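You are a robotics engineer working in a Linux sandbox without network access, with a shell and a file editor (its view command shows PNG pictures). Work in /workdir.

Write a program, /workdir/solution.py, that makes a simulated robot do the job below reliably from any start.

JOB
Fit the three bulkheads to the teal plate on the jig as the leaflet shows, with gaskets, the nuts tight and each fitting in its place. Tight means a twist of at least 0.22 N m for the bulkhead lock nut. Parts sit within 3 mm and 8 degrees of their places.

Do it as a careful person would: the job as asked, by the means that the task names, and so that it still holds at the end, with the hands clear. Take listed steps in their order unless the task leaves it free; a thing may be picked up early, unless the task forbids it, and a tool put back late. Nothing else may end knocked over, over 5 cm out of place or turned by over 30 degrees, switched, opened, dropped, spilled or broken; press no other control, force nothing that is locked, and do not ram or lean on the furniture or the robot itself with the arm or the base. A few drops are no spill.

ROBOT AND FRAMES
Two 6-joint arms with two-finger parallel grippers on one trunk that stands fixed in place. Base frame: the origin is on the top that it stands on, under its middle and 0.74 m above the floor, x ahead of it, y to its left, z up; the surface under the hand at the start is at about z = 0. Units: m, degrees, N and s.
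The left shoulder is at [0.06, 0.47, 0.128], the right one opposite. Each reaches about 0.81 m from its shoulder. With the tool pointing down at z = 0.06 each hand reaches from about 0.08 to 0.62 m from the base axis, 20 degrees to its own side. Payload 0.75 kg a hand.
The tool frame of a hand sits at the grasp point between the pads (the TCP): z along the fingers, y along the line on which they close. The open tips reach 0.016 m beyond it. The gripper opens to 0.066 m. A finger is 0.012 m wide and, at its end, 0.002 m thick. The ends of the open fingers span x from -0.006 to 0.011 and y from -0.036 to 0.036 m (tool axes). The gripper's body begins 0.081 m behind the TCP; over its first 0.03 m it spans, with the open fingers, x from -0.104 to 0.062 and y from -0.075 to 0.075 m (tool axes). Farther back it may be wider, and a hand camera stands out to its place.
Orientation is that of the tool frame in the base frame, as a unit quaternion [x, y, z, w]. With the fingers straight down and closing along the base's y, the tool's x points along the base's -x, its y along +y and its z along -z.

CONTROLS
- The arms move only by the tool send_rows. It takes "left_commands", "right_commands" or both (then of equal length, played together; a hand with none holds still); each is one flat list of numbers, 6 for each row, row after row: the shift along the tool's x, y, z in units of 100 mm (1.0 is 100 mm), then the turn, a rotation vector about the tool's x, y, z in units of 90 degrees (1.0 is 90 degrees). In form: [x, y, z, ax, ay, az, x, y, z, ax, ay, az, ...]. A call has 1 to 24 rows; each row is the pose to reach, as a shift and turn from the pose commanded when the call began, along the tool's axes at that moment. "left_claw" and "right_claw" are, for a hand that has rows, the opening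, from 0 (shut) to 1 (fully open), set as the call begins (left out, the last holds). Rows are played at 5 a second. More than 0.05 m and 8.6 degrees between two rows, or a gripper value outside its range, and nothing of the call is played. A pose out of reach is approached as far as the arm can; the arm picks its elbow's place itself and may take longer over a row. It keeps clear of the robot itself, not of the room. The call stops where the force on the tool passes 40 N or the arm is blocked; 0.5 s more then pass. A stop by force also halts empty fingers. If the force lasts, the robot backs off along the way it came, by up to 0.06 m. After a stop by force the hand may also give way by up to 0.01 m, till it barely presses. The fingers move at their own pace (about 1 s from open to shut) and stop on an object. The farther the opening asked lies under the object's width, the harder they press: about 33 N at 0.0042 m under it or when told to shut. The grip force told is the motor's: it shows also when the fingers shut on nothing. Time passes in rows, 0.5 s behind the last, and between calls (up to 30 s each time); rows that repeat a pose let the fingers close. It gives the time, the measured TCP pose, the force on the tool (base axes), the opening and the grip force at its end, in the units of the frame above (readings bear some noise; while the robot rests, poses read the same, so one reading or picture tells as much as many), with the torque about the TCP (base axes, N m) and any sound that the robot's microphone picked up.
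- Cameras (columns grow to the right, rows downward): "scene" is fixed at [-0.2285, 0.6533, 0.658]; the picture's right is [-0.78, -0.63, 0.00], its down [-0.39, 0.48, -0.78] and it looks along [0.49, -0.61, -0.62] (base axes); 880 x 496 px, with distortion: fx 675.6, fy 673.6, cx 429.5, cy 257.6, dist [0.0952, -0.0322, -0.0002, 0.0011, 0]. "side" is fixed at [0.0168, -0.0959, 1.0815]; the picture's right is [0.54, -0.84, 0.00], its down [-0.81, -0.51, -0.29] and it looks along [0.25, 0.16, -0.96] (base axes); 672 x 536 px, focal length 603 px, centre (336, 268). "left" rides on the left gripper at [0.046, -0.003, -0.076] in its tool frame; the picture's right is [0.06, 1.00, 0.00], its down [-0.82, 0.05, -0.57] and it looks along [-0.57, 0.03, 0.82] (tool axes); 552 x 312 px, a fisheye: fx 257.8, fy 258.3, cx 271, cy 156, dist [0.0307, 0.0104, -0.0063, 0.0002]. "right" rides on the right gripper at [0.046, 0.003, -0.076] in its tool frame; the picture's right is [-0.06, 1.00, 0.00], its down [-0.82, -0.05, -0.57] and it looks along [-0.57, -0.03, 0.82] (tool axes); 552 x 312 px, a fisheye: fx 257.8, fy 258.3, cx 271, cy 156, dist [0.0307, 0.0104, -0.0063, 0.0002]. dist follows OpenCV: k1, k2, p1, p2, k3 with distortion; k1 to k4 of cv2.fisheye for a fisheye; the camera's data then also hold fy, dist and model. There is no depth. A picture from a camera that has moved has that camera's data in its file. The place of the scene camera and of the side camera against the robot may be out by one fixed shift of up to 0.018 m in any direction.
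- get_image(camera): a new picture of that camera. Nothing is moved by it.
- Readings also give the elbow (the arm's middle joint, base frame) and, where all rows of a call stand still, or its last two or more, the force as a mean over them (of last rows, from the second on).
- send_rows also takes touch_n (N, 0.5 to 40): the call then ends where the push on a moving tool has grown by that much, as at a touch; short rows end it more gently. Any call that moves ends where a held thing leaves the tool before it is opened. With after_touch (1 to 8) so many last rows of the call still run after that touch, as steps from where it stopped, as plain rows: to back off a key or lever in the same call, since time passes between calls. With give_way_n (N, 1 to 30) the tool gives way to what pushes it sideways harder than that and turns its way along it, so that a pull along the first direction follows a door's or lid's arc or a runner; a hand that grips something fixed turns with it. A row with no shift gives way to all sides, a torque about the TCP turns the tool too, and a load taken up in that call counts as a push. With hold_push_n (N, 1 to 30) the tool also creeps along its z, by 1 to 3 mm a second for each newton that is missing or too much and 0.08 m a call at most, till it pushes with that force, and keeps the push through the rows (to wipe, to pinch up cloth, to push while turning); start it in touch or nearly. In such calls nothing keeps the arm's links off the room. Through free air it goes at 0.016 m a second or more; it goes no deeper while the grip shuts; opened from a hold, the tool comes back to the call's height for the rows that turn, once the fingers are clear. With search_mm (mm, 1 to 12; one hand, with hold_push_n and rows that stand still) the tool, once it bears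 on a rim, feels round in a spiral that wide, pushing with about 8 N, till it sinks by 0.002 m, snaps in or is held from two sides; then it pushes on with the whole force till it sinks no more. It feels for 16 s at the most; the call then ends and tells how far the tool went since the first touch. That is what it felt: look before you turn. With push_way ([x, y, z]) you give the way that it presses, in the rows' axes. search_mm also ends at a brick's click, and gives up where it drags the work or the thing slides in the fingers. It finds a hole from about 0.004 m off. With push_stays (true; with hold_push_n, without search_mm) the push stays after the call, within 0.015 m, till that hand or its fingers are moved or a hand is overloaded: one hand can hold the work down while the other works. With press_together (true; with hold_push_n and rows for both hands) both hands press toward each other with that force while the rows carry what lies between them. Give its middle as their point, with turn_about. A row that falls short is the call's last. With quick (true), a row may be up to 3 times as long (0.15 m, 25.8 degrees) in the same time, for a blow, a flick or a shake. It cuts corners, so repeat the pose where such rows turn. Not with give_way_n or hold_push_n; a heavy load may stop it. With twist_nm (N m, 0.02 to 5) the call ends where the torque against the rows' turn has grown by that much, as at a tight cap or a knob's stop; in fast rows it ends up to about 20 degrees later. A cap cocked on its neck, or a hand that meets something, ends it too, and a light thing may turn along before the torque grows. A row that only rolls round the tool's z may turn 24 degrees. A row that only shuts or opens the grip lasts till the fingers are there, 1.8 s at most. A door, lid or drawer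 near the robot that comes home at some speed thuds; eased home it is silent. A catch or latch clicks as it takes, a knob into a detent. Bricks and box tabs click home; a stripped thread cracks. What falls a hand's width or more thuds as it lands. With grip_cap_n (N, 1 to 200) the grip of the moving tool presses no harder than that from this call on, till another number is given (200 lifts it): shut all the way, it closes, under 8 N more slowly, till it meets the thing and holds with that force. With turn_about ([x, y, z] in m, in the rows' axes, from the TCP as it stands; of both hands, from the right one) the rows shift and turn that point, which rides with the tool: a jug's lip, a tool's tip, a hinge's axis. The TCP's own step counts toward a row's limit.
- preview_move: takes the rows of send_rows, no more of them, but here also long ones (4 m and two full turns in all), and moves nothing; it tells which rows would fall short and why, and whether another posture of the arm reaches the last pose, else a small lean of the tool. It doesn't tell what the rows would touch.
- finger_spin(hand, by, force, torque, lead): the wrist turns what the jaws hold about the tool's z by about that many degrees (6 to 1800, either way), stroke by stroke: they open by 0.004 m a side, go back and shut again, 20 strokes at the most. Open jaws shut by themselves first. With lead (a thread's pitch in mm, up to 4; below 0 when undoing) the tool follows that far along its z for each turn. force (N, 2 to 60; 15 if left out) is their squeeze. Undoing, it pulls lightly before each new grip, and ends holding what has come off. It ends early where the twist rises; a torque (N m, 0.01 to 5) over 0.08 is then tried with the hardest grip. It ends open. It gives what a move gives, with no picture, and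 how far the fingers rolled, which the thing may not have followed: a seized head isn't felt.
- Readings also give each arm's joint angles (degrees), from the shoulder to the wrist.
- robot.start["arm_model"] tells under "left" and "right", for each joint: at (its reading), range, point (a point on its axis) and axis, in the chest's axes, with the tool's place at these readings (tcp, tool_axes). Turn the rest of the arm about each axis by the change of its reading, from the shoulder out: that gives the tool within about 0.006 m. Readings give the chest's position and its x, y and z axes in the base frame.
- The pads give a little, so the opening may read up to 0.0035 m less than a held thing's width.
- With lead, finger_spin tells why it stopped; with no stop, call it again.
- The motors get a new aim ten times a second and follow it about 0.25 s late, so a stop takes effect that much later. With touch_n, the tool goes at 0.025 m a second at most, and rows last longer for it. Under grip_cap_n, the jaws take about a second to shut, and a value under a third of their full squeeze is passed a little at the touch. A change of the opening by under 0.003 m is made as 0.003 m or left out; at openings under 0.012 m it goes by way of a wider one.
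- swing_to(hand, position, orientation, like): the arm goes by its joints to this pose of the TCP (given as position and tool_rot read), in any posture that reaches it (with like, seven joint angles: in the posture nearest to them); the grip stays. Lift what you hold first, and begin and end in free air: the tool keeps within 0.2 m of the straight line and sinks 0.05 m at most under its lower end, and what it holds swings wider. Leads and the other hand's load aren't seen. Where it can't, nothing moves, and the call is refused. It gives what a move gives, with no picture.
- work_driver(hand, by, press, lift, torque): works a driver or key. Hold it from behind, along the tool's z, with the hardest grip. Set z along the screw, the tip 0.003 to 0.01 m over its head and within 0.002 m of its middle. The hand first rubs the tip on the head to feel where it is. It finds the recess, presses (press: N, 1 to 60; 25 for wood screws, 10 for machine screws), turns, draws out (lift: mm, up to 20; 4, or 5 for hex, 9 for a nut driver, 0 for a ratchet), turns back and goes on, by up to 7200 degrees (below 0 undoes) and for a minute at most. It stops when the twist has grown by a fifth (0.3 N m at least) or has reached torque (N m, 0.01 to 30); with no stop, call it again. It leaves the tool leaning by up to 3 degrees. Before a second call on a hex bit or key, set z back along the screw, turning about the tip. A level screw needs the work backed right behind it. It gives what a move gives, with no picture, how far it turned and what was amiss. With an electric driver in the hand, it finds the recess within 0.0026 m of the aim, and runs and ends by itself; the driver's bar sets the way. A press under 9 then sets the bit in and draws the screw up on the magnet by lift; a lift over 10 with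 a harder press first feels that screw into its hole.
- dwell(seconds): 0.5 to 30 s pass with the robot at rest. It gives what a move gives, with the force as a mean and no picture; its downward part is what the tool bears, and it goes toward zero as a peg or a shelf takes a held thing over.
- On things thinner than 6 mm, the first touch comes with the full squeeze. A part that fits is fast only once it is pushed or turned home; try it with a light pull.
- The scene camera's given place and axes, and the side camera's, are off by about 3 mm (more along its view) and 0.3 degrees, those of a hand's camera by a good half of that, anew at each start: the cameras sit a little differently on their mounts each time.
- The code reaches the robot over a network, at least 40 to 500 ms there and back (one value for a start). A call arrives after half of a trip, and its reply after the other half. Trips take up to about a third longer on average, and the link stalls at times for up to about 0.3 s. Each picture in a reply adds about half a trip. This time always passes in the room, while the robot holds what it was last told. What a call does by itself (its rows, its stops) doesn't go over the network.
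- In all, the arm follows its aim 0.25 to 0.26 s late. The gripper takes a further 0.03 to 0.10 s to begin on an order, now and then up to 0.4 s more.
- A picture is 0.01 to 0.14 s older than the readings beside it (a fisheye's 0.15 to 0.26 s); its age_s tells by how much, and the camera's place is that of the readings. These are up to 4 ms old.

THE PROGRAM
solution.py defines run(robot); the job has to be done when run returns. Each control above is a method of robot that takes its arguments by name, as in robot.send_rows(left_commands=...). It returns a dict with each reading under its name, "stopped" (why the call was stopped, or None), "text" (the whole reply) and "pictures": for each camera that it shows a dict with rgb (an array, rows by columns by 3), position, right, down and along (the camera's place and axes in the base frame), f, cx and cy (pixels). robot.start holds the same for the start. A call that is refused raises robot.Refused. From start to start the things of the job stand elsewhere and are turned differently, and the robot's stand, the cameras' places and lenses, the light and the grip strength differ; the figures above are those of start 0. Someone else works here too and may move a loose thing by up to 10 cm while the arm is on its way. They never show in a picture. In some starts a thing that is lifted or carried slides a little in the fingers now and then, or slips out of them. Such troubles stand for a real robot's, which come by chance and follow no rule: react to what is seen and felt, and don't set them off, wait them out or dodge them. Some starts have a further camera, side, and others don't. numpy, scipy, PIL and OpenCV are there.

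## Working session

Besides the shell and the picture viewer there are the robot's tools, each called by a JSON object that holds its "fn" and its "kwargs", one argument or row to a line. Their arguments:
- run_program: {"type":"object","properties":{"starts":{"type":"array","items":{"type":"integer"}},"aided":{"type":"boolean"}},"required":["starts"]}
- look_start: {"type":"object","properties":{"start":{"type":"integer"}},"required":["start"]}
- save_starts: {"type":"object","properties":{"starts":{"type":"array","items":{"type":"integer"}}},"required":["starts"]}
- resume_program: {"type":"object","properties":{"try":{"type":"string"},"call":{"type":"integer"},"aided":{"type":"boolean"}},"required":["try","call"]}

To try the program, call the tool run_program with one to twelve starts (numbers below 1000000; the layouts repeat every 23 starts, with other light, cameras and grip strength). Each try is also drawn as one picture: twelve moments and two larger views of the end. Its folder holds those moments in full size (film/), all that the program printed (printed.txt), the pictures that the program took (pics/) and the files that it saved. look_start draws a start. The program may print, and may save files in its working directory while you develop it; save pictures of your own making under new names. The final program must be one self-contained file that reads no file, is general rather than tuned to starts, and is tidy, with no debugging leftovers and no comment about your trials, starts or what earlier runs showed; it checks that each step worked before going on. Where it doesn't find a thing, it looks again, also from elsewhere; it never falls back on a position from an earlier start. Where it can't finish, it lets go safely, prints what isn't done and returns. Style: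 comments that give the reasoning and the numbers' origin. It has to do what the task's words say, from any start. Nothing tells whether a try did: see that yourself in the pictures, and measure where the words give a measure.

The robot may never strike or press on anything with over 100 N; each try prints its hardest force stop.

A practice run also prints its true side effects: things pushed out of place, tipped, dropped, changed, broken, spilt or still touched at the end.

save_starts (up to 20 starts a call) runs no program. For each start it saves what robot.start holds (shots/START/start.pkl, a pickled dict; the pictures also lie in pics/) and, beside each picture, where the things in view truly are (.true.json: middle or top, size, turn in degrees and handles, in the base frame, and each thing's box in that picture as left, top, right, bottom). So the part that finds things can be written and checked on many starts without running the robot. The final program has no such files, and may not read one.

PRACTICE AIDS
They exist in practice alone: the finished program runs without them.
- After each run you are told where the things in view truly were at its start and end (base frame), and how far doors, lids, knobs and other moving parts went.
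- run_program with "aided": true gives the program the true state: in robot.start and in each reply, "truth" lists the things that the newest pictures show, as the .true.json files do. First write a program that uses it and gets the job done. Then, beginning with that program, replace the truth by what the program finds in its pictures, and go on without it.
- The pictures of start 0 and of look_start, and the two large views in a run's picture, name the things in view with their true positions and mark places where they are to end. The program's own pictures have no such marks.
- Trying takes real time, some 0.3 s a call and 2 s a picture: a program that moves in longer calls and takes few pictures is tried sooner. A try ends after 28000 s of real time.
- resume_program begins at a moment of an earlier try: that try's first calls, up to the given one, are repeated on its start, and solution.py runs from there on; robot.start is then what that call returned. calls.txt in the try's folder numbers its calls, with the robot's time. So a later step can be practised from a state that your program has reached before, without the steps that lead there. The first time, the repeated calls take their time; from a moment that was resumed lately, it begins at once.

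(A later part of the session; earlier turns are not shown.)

View /workdir/v/a.png

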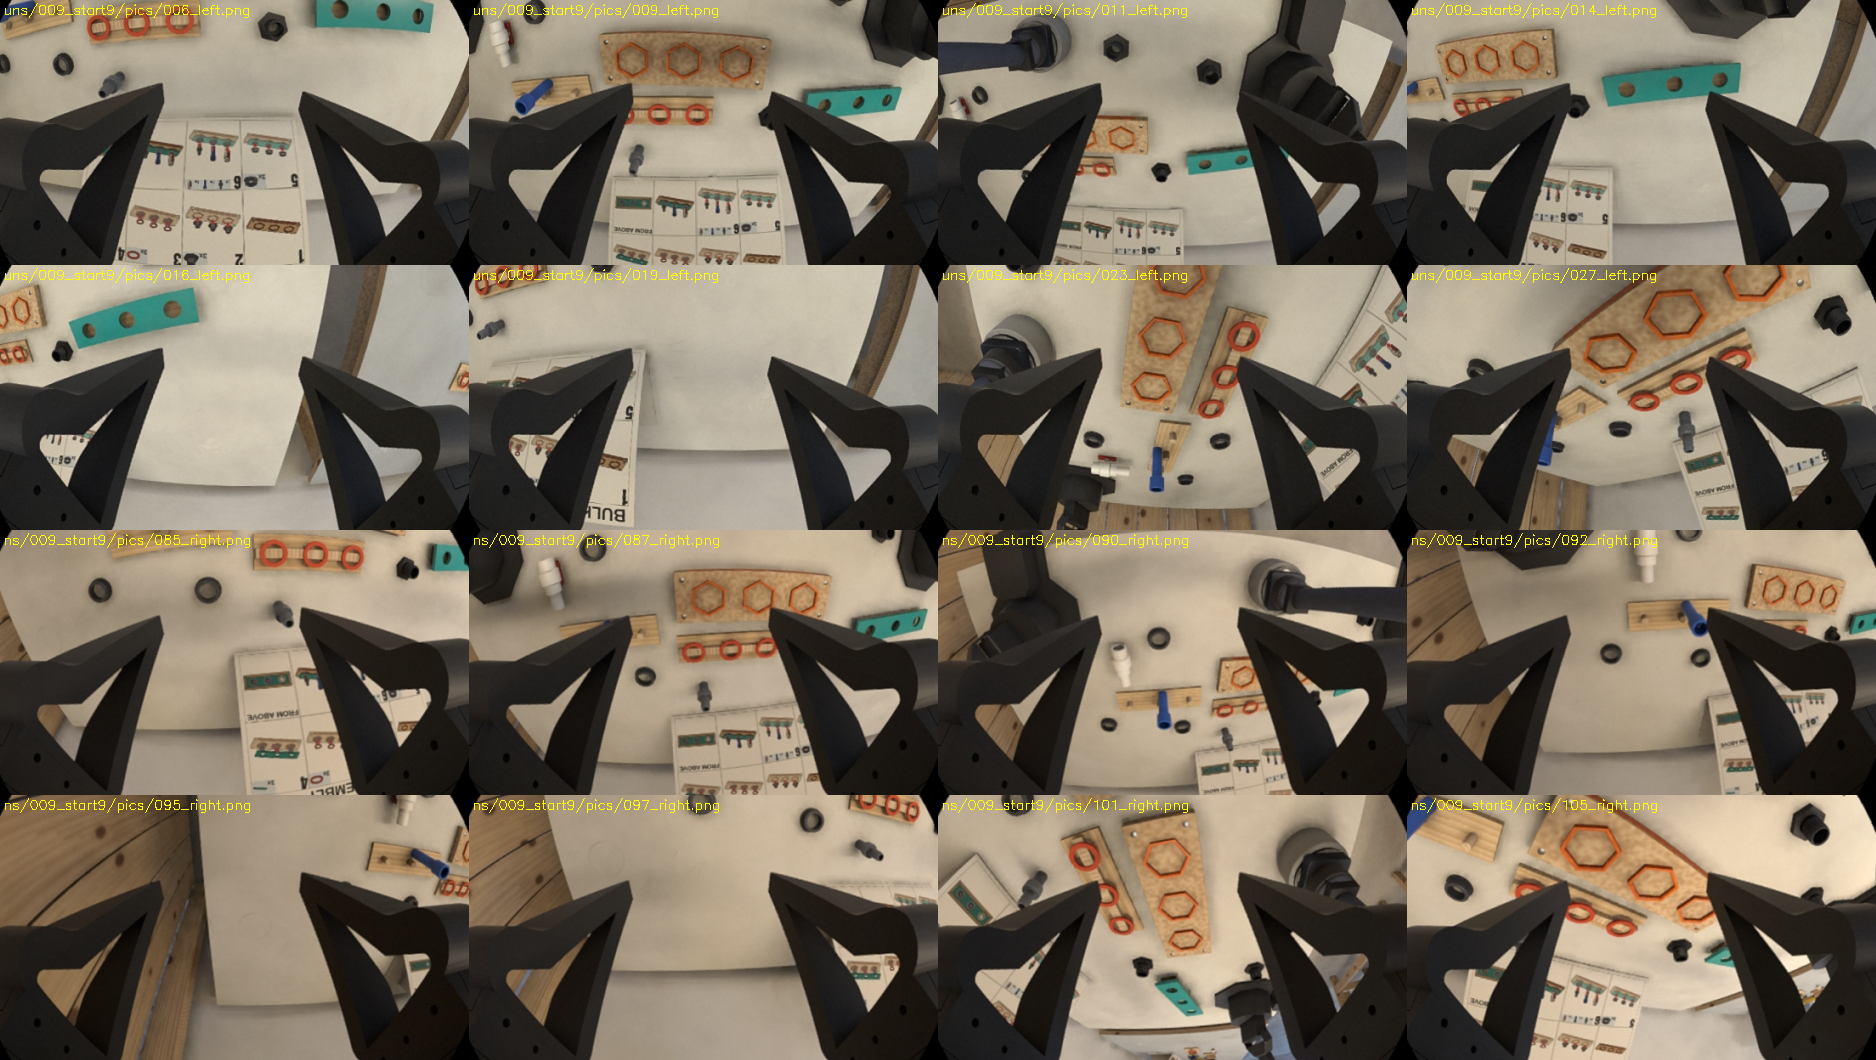

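```bash
cd /workdir && ls && wc -l src/* && cat src/a_arm.py
```

```text
an1.py
an2.py
an3.py
ba.py
cam.py
dev.py
eng.py
explore2.py
fing.py
geo.py
kin.py
lay.py
mont.py
ov.py
pics
plot.py
prof.pkl
prof.py
runs
shots
solution.py
src
start0
t1.py
t2.py
t3.py
t4.py
t5.py
v
  296 src/a_arm.py
  155 src/b_shapes.py
  202 src/c_view.py
  210 src/d_scene.py
   31 src/x1.py
   22 src/x2.py
   29 src/x3.py
   25 src/x4.py
  970 total
import cv2
import numpy as np
from scipy.linalg import block_diag
from scipy.spatial.transform import Rotation

MM, DEG = 1e-3, np.pi / 180
X, Y, Z = np.eye(3)


class Trouble(Exception):
    """A step did not work out."""


# ---------------------------------------------------------------- poses (4 x 4 matrices)

def pose(at=(0, 0, 0), turn=(0, 0, 0)):
    T = np.eye(4)
    T[:3, :3] = cv2.Rodrigues(np.asarray(turn, float))[0]
    T[:3, 3] = at
    return T


def inverse(T):
    return np.linalg.inv(T)


def apply(T, points):
    return np.asarray(points) @ T[:3, :3].T + T[:3, 3]


def nudge(T, twist):
    """T shifted by twist[:3] and turned about its own origin by twist[3:], in the outer axes."""
    moved = pose(turn=twist[3:]) @ T
    moved[:3, 3] = T[:3, 3] + twist[:3]
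    return moved


def twist_between(A, B):
    return np.r_[B[:3, 3] - A[:3, 3], Rotation.from_matrix(B[:3, :3] @ A[:3, :3].T).as_rotvec()]


def raised(T, height):
    return pose(height * Z) @ T


def pointing_down(at, heading=0.0, lean=0.0):
    """Tool pose whose camera looks toward the heading; a lean tips the fingers that way too."""
    return pose(at, heading * Z) @ pose(turn=(np.pi - lean) * Y)


def norm(v):
    return np.linalg.norm(v, axis=-1)


def unit(v):
    return v / np.maximum(norm(v), 1e-12)[..., None]


# ---------------------------------------------------------------- the arms

# Links and joint ranges as in robot.start["arm_model"], the ranges less a few degrees.
UPPER, FOREARM, HAND = np.array([0.05955, 0, 0.3]), 0.3, 0.1997
FLANGE = pose(turn=90 * DEG * Y)
LOWEST, HIGHEST = np.array([[-165, -95, 5, -100, 12, -165], [165, 66, 172, 100, 120, 165]]) * DEG
STRETCH = 0.592  # shoulder to wrist at most; the arm is straight, and singular, at 0.606
OPEN = 66 * MM
# What the true tool may differ by from the readings (one sigma): joint zeros, sag of the three
# pitch joints, the stand of the arm, the seat of the hand, and a rest that is new in each posture.
ARM_DOUBT = np.r_[np.array([0.7, 0.7, 0.7, 1.5, 1.5, 2.0]) * DEG, [0.4 * DEG] * 3,
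                  [1.5 * MM] * 3, [0.15 * DEG] * 3, [1.0 * MM] * 3, [0.2 * DEG] * 3,
                  [0.4 * MM] * 3, [0.08 * DEG] * 3]
POSTURE_REST = slice(21, 27)


class Arm:
    """Kinematics of one arm with their calibration, and moves that allow for joint friction."""

    def __init__(self, robot, name):
        self.robot, self.name = robot, name
        self.side = 1 if name == "left" else -1
        self.shoulder = np.array([0.06, 0.47 * self.side, 0.128])
        self.errors = np.zeros(len(ARM_DOUBT))
        self.extra_lag = np.zeros((2, 6))  # learnt on the spot, for falling and rising angles
        self.read(robot.start)
        self.aim, self.aim_known = self.q.copy(), False

    def chain(self, q):
        """Pose of the TCP as the robot reckons it at the joint angles q, and its Jacobian."""
        s = self.side
        links = ((-s * Z, q[0], 0 * X), (Y, q[1], UPPER), (Y, q[2] - 90 * DEG, FOREARM * X),
                 (-s * X, q[3], 0 * X), (Y, q[4], HAND * X), (-s * X, q[5], 0 * X))
        T, axes, pivots = pose(self.shoulder), [], []
        for axis, angle, link in links:
            axes.append(T[:3, :3] @ axis)
            pivots.append(T[:3, 3])
            T = T @ pose(turn=axis * angle)
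            T[:3, 3] += T[:3, :3] @ link
        return T @ FLANGE, np.c_[np.cross(axes, T[:3, 3] - pivots), axes].T

    def unchain(self, T):
        """The inverse of chain, with the elbow up and the wrist bent down."""
        x, y, h = T[:3, 3] - HAND * T[:3, 2] - self.shoulder
        heading = np.arctan2(y, x)
        upper, fore = self.elbow_angles(np.hypot(x, y), h)
        M = pose(turn=(90 * DEG - upper - fore) * Y) @ pose(turn=-heading * Z) @ T @ FLANGE.T
        s = -self.side
        return np.array([s * heading, upper, fore, s * np.arctan2(M[1, 0], -M[2, 0]),
                         np.arccos(np.clip(M[0, 0], -1, 1)), s * np.arctan2(M[0, 1], M[0, 2])])

    @staticmethod
    def elbow_angles(out, up):
        """Shoulder and elbow angle that put the wrist so far out and up from the shoulder."""
        d, a, b = np.hypot(out, up), norm(UPPER), FOREARM
        inner = np.arccos(np.clip(np.array([(a * a - b * b + d * d) / a, (b * b - a * a + d * d) / b]) / (2 * d), -1, 1))
        upper = np.arctan2(out, up) - inner[0] - np.arctan2(UPPER[0], UPPER[2])
        return upper, np.arctan2(out, up) + inner[1] - upper

    @staticmethod
    def wrist(q):
        """How far out and up from the shoulder the wrist is."""
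        out, _, up = apply(pose(turn=q[1] * Y), UPPER + apply(pose(turn=q[2] * Y), FOREARM * Z))
        return np.array([out, up])

    @staticmethod
    def loads(q):
        """Gravity's moment on shoulder, elbow and wrist pitch, each about 1 when held out level."""
        fore, hand = np.sin(q[1] + q[2]), np.sin(q[1] + q[2] + q[4])
        return np.array([[0, np.sin(q[1] + 0.2) + 0.6 * fore, 0, 0, 0, 0], [0, 0, fore, 0, 0, 0], [0, 0, 0, 0, 2 * hand, 0]]).T

    def tool(self, q=None):
        """Where the tool truly is when the joints read q."""
        q, e = self.q if q is None else q, self.errors
        stand = pose(self.shoulder + e[9:12], e[12:15]) @ pose(-self.shoulder)
        seat = e[15:21] + e[POSTURE_REST]
        return stand @ self.chain(q + e[:6] + self.loads(q) @ e[6:9])[0] @ pose(seat[:3], seat[3:])

    def sensitivity(self, q):
        """The twist of the true tool for a change of each of the errors."""
        T, J = self.chain(q)
        stand, seat = np.eye(6), block_diag(T[:3, :3], T[:3, :3])
        stand[:3, 3:] = np.cross(np.eye(3), T[:3, 3] - self.shoulder).T
        return np.c_[J, J @ self.loads(q), stand, seat, seat]

    def angles(self, T):
        """The readings at which the tool truly is at T."""
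        q = self.unchain(T)
        for _ in range(3):
            q = self.unchain(self.chain(q)[0] @ inverse(self.tool(q)) @ T)
        return q

    def reaches(self, T):
        q = self.unchain(T)
        return bool(np.all((LOWEST < q) & (q < HIGHEST)) and norm(self.wrist(q)) < STRETCH and self.wrist(q)[0] > 0.11)

    def read(self, reply):
        # The angles come in steps of 0.1 degrees; the position is five times finer and refines them.
        q = np.delete(reply[self.name + "_joint angles"], 2) * DEG
        T, J = self.chain(q)
        self.q = q + np.linalg.pinv(J[:3]) @ (reply[self.name + "_position"] - T[:3, 3])
        self.gap, self.reply = reply[self.name + "_finger_gap"], reply

    def dead_band(self, q):
        """Middle and half width of the lead over a joint within which it stands still.

        Measured by coming to one posture from both sides; the shoulder's grows with the reach."""
        out = self.wrist(q)[0]
        return (np.array([0, 0.22 - 3.35 * out, -0.38, 0, 0, 0]) * DEG,
                np.array([0.17, 0.5 + 1.5 * out, 0.42, 0.19, 0.28, 0.2]) * DEG)

    def play(self, aims, gap=None, **options):
        """Sends joint aims as rows. Tells whether all were played."""
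        rows, last = [], self.aim
        for aim in aims:  # rows may be 50 mm and 8.6 degrees apart
            step = twist_between(self.chain(last)[0], self.chain(aim)[0])
            pieces = int(max(norm(step[:3]) / 0.045, norm(step[3:]) / (8 * DEG))) + 1
            rows += list(np.linspace(last, aim, pieces + 1)[1:])
            last = aim
        if gap is not None:
            options[self.name + "_claw"] = float(np.clip(gap / OPEN, 0, 1))
        for batch in np.array_split(rows, -(-len(rows) // 22)):  # 22 rows stay under half a turn
            start = inverse(self.chain(self.aim)[0])
            steps = [twist_between(np.eye(4), start @ self.chain(q)[0]) for q in batch]
            commands = (np.array(steps) / np.repeat([0.1, 90 * DEG], 3)).ravel().tolist()
            reply = self.robot.send_rows(**{self.name + "_commands": commands}, **options)
            self.aim = batch[-1]
            if not self.absorb(reply, reply["stopped"] or "out of reach" in reply["text"]):
                return False
        return True

    def absorb(self, reply, aim_lost):
        """Takes a reply in. Where the robot chose the aim itself, it lies about at the readings."""
        self.read(reply)
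        if aim_lost:
            self.aim, self.aim_known = self.q + self.dead_band(self.q)[0], False
        return not aim_lost

    def follow(self, path, **options):
        """Moves along joint angles, leading each joint by its friction.

        The last row takes the lead back, or the joints would creep on."""
        aims, last, way = [], self.q, np.zeros(6)
        for q in path:
            way = np.where(abs(q - last) > 1e-5, np.sign(q - last), way)
            middle, half = self.dead_band(q)
            aims.append(q + middle + way * (half + np.where(way > 0, self.extra_lag[1], self.extra_lag[0])))
            last = q
        return self.play(aims + [aims[-1], last + middle], **options)

    @staticmethod
    def ease(length):
        """Fractions of a way that is so many rows long at full speed, with a soft start and end."""
        t = np.linspace(0, 1, int(1.4 * length) + 2)[1:]
        return 0.2 * t + 0.8 * t * t * (3 - 2 * t)

    def go(self, T, speed=0.03, **options):
        """Straight to the true pose T, at so many metres a row."""
        start = self.tool()
        way = twist_between(start, T)
        fractions = self.ease(max(norm(way[:3]) / speed, norm(way[3:]) / (8 * DEG)))
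        return self.follow([self.angles(nudge(start, s * way)) for s in fractions], **options)

    def anchor(self):
        """Makes the aim known again: rows are relative to it, but swing_to is absolute."""
        aim = self.q + self.dead_band(self.q)[0]
        T = self.chain(aim)[0]
        self.read(self.robot.swing_to(hand=self.name, position=T[:3, 3].tolist(),
                                      orientation=Rotation.from_matrix(T[:3, :3]).as_quat().tolist(),
                                      like=np.insert(aim / DEG, 2, 0).tolist()))
        self.aim, self.aim_known = aim, True

    def travel(self, T, height, **options):
        """To T by way of the given TCP height: up, in, round the waist, out and down."""
        def polar(q):
            return np.r_[q[0], self.wrist(q), q[3], q[1] + q[2] + q[4], q[5]]

        def joints(p):
            upper, fore = self.elbow_angles(p[1], p[2])
            return np.array([p[0], upper, fore, p[3], p[4] - upper - fore, p[5]])

        def leg(corners):
            path = []
            for a, b in zip(corners, corners[1:]):
                rows = max(abs(b - a) / [0.035 / a[1], 0.035, 0.035, 6 * DEG, 6 * DEG, 9 * DEG])
                path += [joints(a + s * (b - a)) for s in self.ease(rows)] if rows > 0.03 else []
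            return not path or self.follow(path, **options)

        def lifted(p, z):
            return np.r_[p[:2], max(p[2], min(p[2] + height - z, np.sqrt(max(STRETCH ** 2 - p[1] ** 2, 0)))), p[3:]]

        self.extra_lag[:] = 0
        here = self.tool()
        if not leg([polar(self.q), lifted(polar(self.q), here[2, 3])]):
            return False
        if not self.aim_known:
            self.anchor()
        start, end = polar(self.q), polar(self.angles(T))
        up = max(start[2], end[2] + max(height - T[2, 3], 0))
        out = min(start[1], end[1], np.sqrt(STRETCH ** 2 - up ** 2))
        if min(norm(here[:2, 3]), norm(T[:2, 3])) < 0.17 and abs(start - end)[[0, 5]].max() > 12 * DEG:
            out = min(out, 0.33)  # the trunk is 0.47 from the waist; leave the hand room to turn
        return leg([start, np.r_[start[0], out, up, start[3:]], np.r_[end[0], out, up, end[3:]], lifted(end, T[2, 3]), end])

    def correct(self, T, point, height_too=True, **options):
        """One fine step toward T, exact for a point of the tool.

        The elbow is left alone, as it sticks most: waist and wrist pitch steer sideways, the
        shoulder sets the height and the last joint the heading."""
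        now = self.tool()
        way = twist_between(now @ pose(point), T @ pose(point))
        J = self.chain(self.q)[1]
        J[:3] += np.cross(J[3:].T, now[:3, :3] @ point).T
        joints, axes = ([0, 4, 5, 1], [0, 1, 5, 2]) if height_too else ([0, 4, 5], [0, 1, 5])
        step = np.zeros(6)
        step[joints] = np.linalg.solve(J[np.ix_(axes, joints)], way[axes])
        step[abs(step) < np.array([0.012, 0, 0, 0, 0.03, 0.2]) * DEG] = 0
        return self.step(step, **options)

    def step(self, step, **options):
        goal = self.q + step
        done = self.follow([self.q + s * step for s in self.ease(abs(step).max() / DEG)], **options)
        for j in np.nonzero(step)[0]:
            lag = self.extra_lag[int(step[j] > 0)]
            lag[j] = np.clip(lag[j] + 0.6 * np.sign(step[j]) * (goal - self.q)[j], -0.3 * DEG, 0.4 * DEG)
        return done

    def settle(self, T, point=0 * Z, within=0.4 * MM, height_within=1 * MM):
        """Brings a point of the tool to where it is in the pose T. Tells whether it got there."""
        for _ in range(12):
            way = twist_between(self.tool() @ pose(point), T @ pose(point))
            if norm(way[3:5]) > 1.1 * DEG or norm(way[:2]) > 4 * MM:
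                self.step(self.angles(T) - self.q)
            elif norm(way[:2]) > within or abs(way[2]) > height_within or abs(way[5]) > 0.5 * DEG:
                self.correct(T, point, abs(way[2]) > 0.7 * height_within)
            else:
                return True
        return False
```

```bash
cd /workdir && cat src/b_shapes.py src/c_view.py
```

```text
# ---------------------------------------------------------------- shapes (sizes given in mm)

# Typical colours, for a table of (185, 183, 175). "shade" is the inside of the white valve.
PALETTE = dict(table=(185, 183, 175), wood=(175, 140, 100), orange=(190, 95, 35), red=(175, 60, 40),
               teal=(55, 140, 132), black=(42, 42, 44), grey=(80, 82, 88), blue=(35, 65, 135),
               white=(215, 213, 208), shade=(110, 108, 104))
COLOUR = {name: number for number, name in enumerate(PALETTE)}
LOG_COLOUR = np.log(np.array(list(PALETTE.values())) + 8.0)
FAR = 9.0  # the depth of a ray that hits nothing


class Circle:
    def __init__(self, diameter, x=0):
        self.radius, self.centre = diameter / 2 * MM, np.array([x * MM, 0])

    def span(self, eye, rays):
        """The depths at which rays enter and leave the outline, seen along z."""
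        off = eye[:2] - self.centre
        a, b = np.maximum((rays[:, :2] ** 2).sum(1), 1e-12), rays[:, :2] @ off
        root = b * b - a * (off @ off - self.radius ** 2)
        half = np.sqrt(np.maximum(root, 0))
        return np.where(root > 0, (-b - half) / a, FAR), np.where(root > 0, (half - b) / a, -FAR)

    def rim(self, spacing):
        """Points on the outline and its directions there."""
        turns = np.linspace(0, 2 * np.pi, max(16, int(2 * np.pi * self.radius / spacing)), endpoint=False)
        out = np.c_[np.cos(turns), np.sin(turns)]
        return self.centre + self.radius * out, out[:, ::-1] * [-1, 1]

    def uprights(self, eye):
        """Where the upright edges of the silhouette stand."""
        off = eye[:2] - self.centre
        if norm(off) < 1.2 * self.radius:
            return np.zeros((0, 2))
        turns = np.arctan2(off[1], off[0]) + np.array([1, -1]) * np.arccos(self.radius / norm(off))
        return self.centre + self.radius * np.c_[np.cos(turns), np.sin(turns)]


class Polygon:
    """Convex and anticlockwise; the methods are those of Circle."""

    def __init__(self, corners):
        self.corners = np.array(corners) * MM
        self.sides = np.roll(self.corners, -1, 0) - self.corners
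        self.normals = unit(self.sides[:, ::-1] * [1, -1])

    def span(self, eye, rays):
        slope = rays[:, :2] @ self.normals.T + 1e-12
        depth = (self.normals * (self.corners - eye[:2])).sum(1) / slope
        return np.where(slope < 0, depth, -FAR).max(1), np.where(slope > 0, depth, FAR).min(1)

    def rim(self, spacing):
        points = [np.linspace(corner, corner + side, int(norm(side) / spacing) + 3)[1:-1]
                  for corner, side in zip(self.corners, self.sides)]
        return np.vstack(points), np.repeat(unit(self.sides), [len(p) for p in points], 0)

    def uprights(self, eye):
        return self.corners


def hexagon(flats, x=0):
    turns = (np.arange(6) + 0.5) * 60 * DEG
    return Polygon(np.c_[np.cos(turns), np.sin(turns)] * flats / np.sqrt(3) + [x, 0])


def box(length, width, x=0):
    return Polygon(np.array([[1, -1], [1, 1], [-1, 1], [-1, -1]]) * [length / 2, width / 2] + [x, 0])


class Solid:
    """An outline drawn up from z0 to z1, less its holes."""

    def __init__(self, colour, z0, z1, outer, *holes):
        self.colour, self.inner = COLOUR[colour], COLOUR["shade" if colour == "white" else colour]
        self.z0, self.z1, self.outer, self.holes = z0 * MM, z1 * MM, outer, holes
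        spacing = (6 if len(outer.rim(3 * MM)[0]) > 100 else 3) * MM
        rims = [outer.rim(spacing)] + [hole.rim(3 * MM) for hole in holes]
        flat, ways = (np.vstack(column) for column in zip(*rims))
        self.points = np.vstack([np.insert(flat, 2, z, 1) for z in (self.z0, self.z1)])
        self.ways = np.tile(np.insert(ways, 2, 0, 1), (2, 1))

    def hit(self, eye, rays):
        """Depth and colour of what each ray meets first."""
        ends = (np.array([[self.z0], [self.z1]]) - eye[2]) / (rays[:, 2] + 1e-12)
        near, far = self.outer.span(eye, rays)
        near, far = np.maximum(near, ends.min(0)), np.minimum(far, ends.max(0))
        colour = np.full(len(rays), self.colour)
        for hole in self.holes:
            enter, leave = hole.span(eye, rays)
            inside = (enter <= near) & (near < leave)
            near[inside], colour[inside] = leave[inside], self.inner
        return np.where((0 < near) & (near < far), near, FAR), colour

    def edges(self, eye):
        """Points that may lie on an edge as seen from the eye, and the edge's direction."""
        feet = self.outer.uprights(eye)
        heights = np.arange(self.z0 + 1.5 * MM, self.z1 - 1 * MM, 3 * MM)
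        points = np.c_[np.repeat(feet, len(heights), 0), np.tile(heights, len(feet))]
        return np.vstack([self.points, points]), np.vstack([self.ways, np.tile(Z, (len(points), 1))])


def tube(colour, bore, *stages):
    """Round stages, each a diameter and the height where it ends, about one bore."""
    floors = [0] + [top for _, top in stages]
    return [Solid(colour, floor, top, Circle(diameter), Circle(bore)) for floor, (diameter, top) in zip(floors, stages)]


# Measured from close pictures. Each origin is in the middle of the underside; the long things
# lie along x, and the valve's handle is at +x.
PITCH = 85
STATIONS = (-PITCH, 0, PITCH)
SHAPES = dict(
    jig=[Solid("wood", 0, 18, box(280, 88.7))]
    + [Solid("orange", 18, 24, hexagon(54, x), hexagon(46, x)) for x in STATIONS],
    bulkhead=[Solid("black", 0, 8, hexagon(44), Circle(21)), Solid("black", 8, 32, Circle(27.7), Circle(21))],
    gasket=tube("red", 30, (44, 4)),
    plate=[Solid("teal", 0, 8, box(250, 58), *[Circle(31, x) for x in STATIONS])],
    nut=tube("black", 30.5, (46, 4), (40, 15)),
    barb=tube("grey", 11, (20, 29), (30, 42), (17.7, 73)),
    pipe=tube("blue", 16, (20, 72)) + [Solid("blue", 72, 95, Circle(28.5), Circle(20.5))],
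    valve=tube("white", 16, (20, 26), (28.5, 38), (36, 65)) + [Solid("white", 65, 88, Circle(29), Circle(20.5)),
           Solid("white", 47, 57, box(9, 10, 21.5)), Solid("red", 30, 74, box(8, 10, 30))])


class Part:
    def __init__(self, kind, T):
        self.kind, self.T, self.solids = kind, T, SHAPES[kind]
        self.cloud = np.vstack([solid.points for solid in self.solids])
        self.middle = (self.cloud.min(0) + self.cloud.max(0)) / 2
        self.radius = norm(self.cloud - self.middle).max() + 2 * MM
        self.height = self.cloud[:, 2].max()
        self.score = 0.0

    def centre(self):
        return apply(self.T, self.middle)

    def points(self):
        return apply(self.T, self.cloud)


def cast(parts, eye, rays):
    """Depth, colour and index of the part that each ray meets first."""
    depth, colour, who = np.full(len(rays), FAR), np.zeros(len(rays), int), np.full(len(rays), -1)
    for index, part in enumerate(parts):
        off = part.centre() - eye
        near = np.nonzero(off @ off - (rays @ off) ** 2 < part.radius ** 2)[0]
        own_eye, own_rays = apply(inverse(part.T), eye), rays[near] @ part.T[:3, :3]
        for solid in part.solids if len(near) else []:
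            its_depth, its_colour = solid.hit(own_eye, own_rays)
            nearer = its_depth < depth[near]
            hits = near[nearer]
            depth[hits], colour[hits], who[hits] = its_depth[nearer], its_colour[nearer], index
    return depth, colour, who


# ---------------------------------------------------------------- pictures

# The silhouette of one finger, from its back over the tip to its far edge (tool frame, y from
# the pad), and further points that take in the knuckle. Triangulated from the hand cameras.
FINGER = np.array([[21.5, 24, -43], [9.15, 0.3, 16.45], [-0.45, -0.4, 14.7], [-22.9, 5.5, -50.7]]) * MM
KNUCKLE = np.array([[-20, 6, -66], [10, 90, -72], [33, 90, -49], [32, 20, -48], [22.5, 20, -34]]) * MM
EDGE = np.dtype([("own", float, 3), ("pixel", float, 2), ("normal", float, 2), ("inside", int), ("outside", int)])


def camera_pose(picture):
    turn = Rotation.from_matrix(np.c_[picture["right"], picture["down"], picture["along"]])
    return pose(picture["position"], turn.as_rotvec())


def sample(image, pixels, how=cv2.INTER_LINEAR):
    pixels = pixels.astype(np.float32)
    return cv2.remap(image, pixels[..., 0], pixels[..., 1], how, borderMode=cv2.BORDER_REPLICATE)


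def step_weights(edges):
    """Weights on the log colours that make the expected step across each edge count 1.

    Where the hue changes, brightness counts little: shadows change that as well."""
    step = LOG_COLOUR[edges["outside"]] - LOG_COLOUR[edges["inside"]]
    grey = step.mean(1, keepdims=True)
    weights = step - grey * np.where(norm(step - grey) > 0.3, 0.9, 0)[:, None]
    return weights / (weights * step).sum(1, keepdims=True)


def faint(edges):
    """White on the table: by the light it is the brighter or the darker of the two."""
    return (edges["inside"] == COLOUR["white"]) & (edges["outside"] == COLOUR["table"])


class View:
    """A picture of a hand's fisheye camera. T is the camera's pose, q the arm's reading."""

    def __init__(self, picture, arm, q, mount):
        self.arm, self.q, self.gap, self.T = arm, q, arm.gap, mount
        self.focal = np.array([picture["f"], picture["fy"]])
        self.middle, self.bend = np.array([picture["cx"], picture["cy"]]), picture["dist"]
        # Blur mixes light, not pixel values, so edges lie true only in linear light.
        self.light = cv2.GaussianBlur((picture["rgb"].astype(np.float32) / 255) ** 2.2, (0, 0), 0.6)
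        self.logs = np.log(255 * self.light ** (1 / 2.2) + 8)
        rows, columns = np.indices(self.light.shape[:2])
        free = (np.hypot(columns - self.middle[0], rows - self.middle[1]) < 1.09 * self.focal[0]).astype(np.uint8)
        for corners in self.fingers(np.vstack([FINGER[1:], KNUCKLE])):
            border = np.linspace(corners, np.roll(corners, -1, 0), 8, axis=1).reshape(-1, 3)
            cv2.fillPoly(free, [self.project(border).round().astype(np.int32)], 0)
        self.free = cv2.erode(free, np.ones((7, 7), np.uint8), borderValue=0) > 0

    def fingers(self, points):
        return [(points + self.gap / 2 * Y) * [1, side, 1] for side in (1, -1)]

    @property
    def eye(self):
        return self.T[:3, 3]

    def stretch(self, angle):
        return 1 + np.polyval([*self.bend[::-1], 0], angle * angle)

    def project(self, points):
        seen = (np.asarray(points) - self.eye) @ self.T[:3, :3]
        angle = np.minimum(np.arctan2(norm(seen[..., :2]), seen[..., 2]), 1.5)
        return unit(seen[..., :2]) * (angle * self.stretch(angle))[..., None] * self.focal + self.middle

    def rays(self, pixels):
        off = (np.atleast_2d(pixels) - self.middle) / self.focal
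        angle = norm(off)
        for _ in range(5):
            angle = norm(off) / self.stretch(angle)
        return np.c_[unit(off) * np.sin(angle)[:, None], np.cos(angle)] @ self.T[:3, :3].T

    def at_height(self, pixels, z):
        rays = self.rays(pixels)
        return self.eye + rays * ((z - self.eye[2]) / np.minimum(rays[:, 2:], -1e-3))

    def shows(self, pixels):
        column, row = np.clip(np.round(pixels), 0, np.array(self.free.shape[::-1]) - 1).astype(int).T
        return self.free[row, column]

    def outline(self, part, others=()):
        """The part's visible edges between two colours; the normals point off the part."""
        own_eye = apply(inverse(part.T), self.eye)
        own, ways = (np.vstack(column) for column in zip(*[solid.edges(own_eye) for solid in part.solids]))
        points = apply(part.T, own)
        keep = self.shows(self.project(points))
        own, points, ways = own[keep], points[keep], ways[keep] @ part.T[:3, :3].T
        rays = unit(points - self.eye)
        across = unit(np.cross(rays, ways))
        # Two rays graze the edge, and two more make sure that no other edge is within 1.6 pixels.
        fan = rays + np.array([-1.6, -0.05, 0.05, 1.6])[:, None, None] / self.focal[0] * across
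        parts = [part] + [other for other in others if other is not part]
        depth, colour, who = (a.reshape(4, -1) for a in cast(parts, self.eye, unit(fan.reshape(-1, 3))))
        first = depth[1] < depth[2]
        keep = ((colour[0] == colour[1]) & (colour[1] != colour[2]) & (colour[2] == colour[3])
                & (abs(depth[1:3].min(0) - norm(points - self.eye)) < 3 * MM) & (np.where(first, who[1], who[2]) == 0))
        edges = np.zeros(len(own), EDGE)
        edges["own"], edges["pixel"] = own, self.project(points)
        edges["normal"] = self.normals(points, ways, across * np.where(first, 1, -1)[:, None])
        edges["inside"], edges["outside"] = np.where(first, colour[1:3], colour[2:0:-1])
        return edges[keep]

    def normals(self, points, ways, outward):
        pixels = self.project(points)
        normals = unit(self.project(points + 1e-4 * ways) - pixels)[:, ::-1] * [1, -1]
        return normals * np.sign(((self.project(points + 1e-4 * outward) - pixels) * normals).sum(1))[:, None]

    def best_shift(self, edges, reach):
        """The shift in the picture that lays the edges best on colour steps, and how well (0 to 1)."""
        edges = edges[::len(edges) // 120 + 1]
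        steps = np.arange(-reach, reach + 1, 1.5)
        shifts = np.stack(np.meshgrid(steps, steps), -1).reshape(-1, 2)
        out, inn = (sample(self.logs, (edges["pixel"] + side * edges["normal"])[:, None] + shifts) for side in (1.7, -1.7))
        strength = ((out - inn) * step_weights(edges)[:, None]).sum(2)
        strength[faint(edges)] = abs(strength[faint(edges)])
        scores = np.clip(strength / 0.6, -0.3, 1).mean(0)
        return shifts[scores.argmax()], scores.max()

    def match(self, edges, reach):
        """Moves each edge along its normal to the nearest step of its kind; drops those with none."""
        if not len(edges):
            return edges
        offsets = np.arange(-reach - 2, reach + 2.01, 0.5)
        line = edges["pixel"][:, None] + edges["normal"][:, None] * offsets[:, None]
        light, logs = sample(self.light, line, cv2.INTER_CUBIC), sample(self.logs, line)
        strength = ((logs[:, 8:] - logs[:, :-8]) * step_weights(edges)[:, None]).sum(2)
        strength[faint(edges)] = abs(strength[faint(edges)])
        offsets, each = offsets[4:-4], np.arange(len(edges))
        best = np.argmax(np.minimum(strength, 1) * (1 - 0.4 * (offsets / reach) ** 2) + 0.05 * strength, 1)
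        # Near that step the edge is where the light changes fastest, to a part of a pixel.
        level = (light * unit(light[each, best + 8] - light[each, best])[:, None]).sum(2)
        slope = level[:, 6:-2] - level[:, 2:-6]
        peak = np.argmax(np.where(abs(np.arange(len(offsets)) - best[:, None]) <= 3, slope, -9), 1).clip(1, len(offsets) - 2)
        before, top, after = (slope[each, peak + k] for k in (-1, 0, 1))
        offset = offsets[peak] + 0.25 * (before - after) / np.minimum(before - 2 * top + after, -1e-6)
        found = edges.copy()
        found["pixel"] += found["normal"] * offset[:, None]
        return found[(strength[each, best] > 0.25) & (top >= np.maximum(before, after))]

    def misfit(self, points, found):
        """Pixels from the found edges to their points, and how that changes as a point shifts."""
        def along_normal(moved):
            return ((self.project(moved) - found["pixel"]) * found["normal"]).sum(-1)

        misfit = along_normal(points)
        return misfit, ((along_normal(points + 1e-5 * np.eye(3)[:, None]) - misfit) / 1e-5).T

    def finger_edges(self):
        """The outline of the open fingers; T has to be the camera's pose in the tool frame."""
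        pieces = []
        for side, corners in zip((1, -1), self.fingers(FINGER)):
            for a, b, span in zip(corners, corners[1:], ((0.3, 0.95, 14), (0.3, 0.7, 3), (0.06, 0.6, 14))):
                edges = np.zeros(span[2], EDGE)
                edges["own"] = a + np.linspace(*span)[:, None] * (b - a)
                edges["pixel"], edges["inside"] = self.project(edges["own"]), COLOUR["black"]
                way = unit(self.project(edges["own"] + 1e-4 * (b - a)) - edges["pixel"])
                edges["normal"] = way[:, ::-1] * [-side, side]
                pieces.append(edges)
        return np.concatenate(pieces)


def fit(view, parts, others, doubt, reaches, shifts=None):
    """Lays the parts' outlines on the picture's edges by robust least squares.

    The unknowns are a twist of the camera, a twist of each part, and by how many pixels each
    outline looks too wide. doubt is the covariance of the twists. The parts and the view are
    moved; the twists are returned with their new covariance. Each part's score becomes the
    share of its outline that is borne out."""
    camera, starts, count = view.T, [part.T for part in parts], len(doubt)
    prior = block_diag(np.linalg.inv(doubt), np.eye(len(parts)) / 0.2 ** 2)
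    unknown = np.zeros(len(prior))
    for reach in reaches:
        outlines = [view.outline(part, others) for part in parts]
        for edges, shift in zip(outlines, shifts or []):
            edges["pixel"] += shift
        matches = [view.match(edges, reach) for edges in outlines]
        for round_ in range(3):
            normal, gradient = prior.copy(), prior @ unknown
            for k, (part, found) in enumerate(zip(parts, matches)):
                points = apply(part.T, found["own"])
                misfit, slope = view.misfit(points, found)
                misfit += unknown[count + k]
                J = np.zeros((len(found), len(unknown)))
                J[:, :6] = -np.c_[slope, np.cross(points - view.eye, slope)]
                J[:, 6 * k + 6:6 * k + 12] = np.c_[slope, np.cross(points - part.T[:3, 3], slope)]
                J[:, count + k] = 1
                # Neighbouring points err alike, so an outline counts as 60 points of half a pixel at most.
                weight = min(1, 60 / max(len(found), 1)) / 0.5 ** 2 / np.where(faint(found), 4, 1)
                if round_ or not shifts:
                    weight = weight / (1 + (3 * misfit / reach) ** 2)
                normal += J.T @ (J * weight[:, None])
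                gradient += J.T @ (weight * misfit)
                part.score = (abs(misfit) < 1).sum() / max(len(outlines[k]), 15)
            unknown -= np.linalg.solve(normal, gradient)
            view.T = nudge(camera, unknown[:6])
            for k, part in enumerate(parts):
                part.T = nudge(starts[k], unknown[6 * k + 6:6 * k + 12])
        shifts = None
    return unknown[:count], np.linalg.inv(normal)[:count, :count]
```

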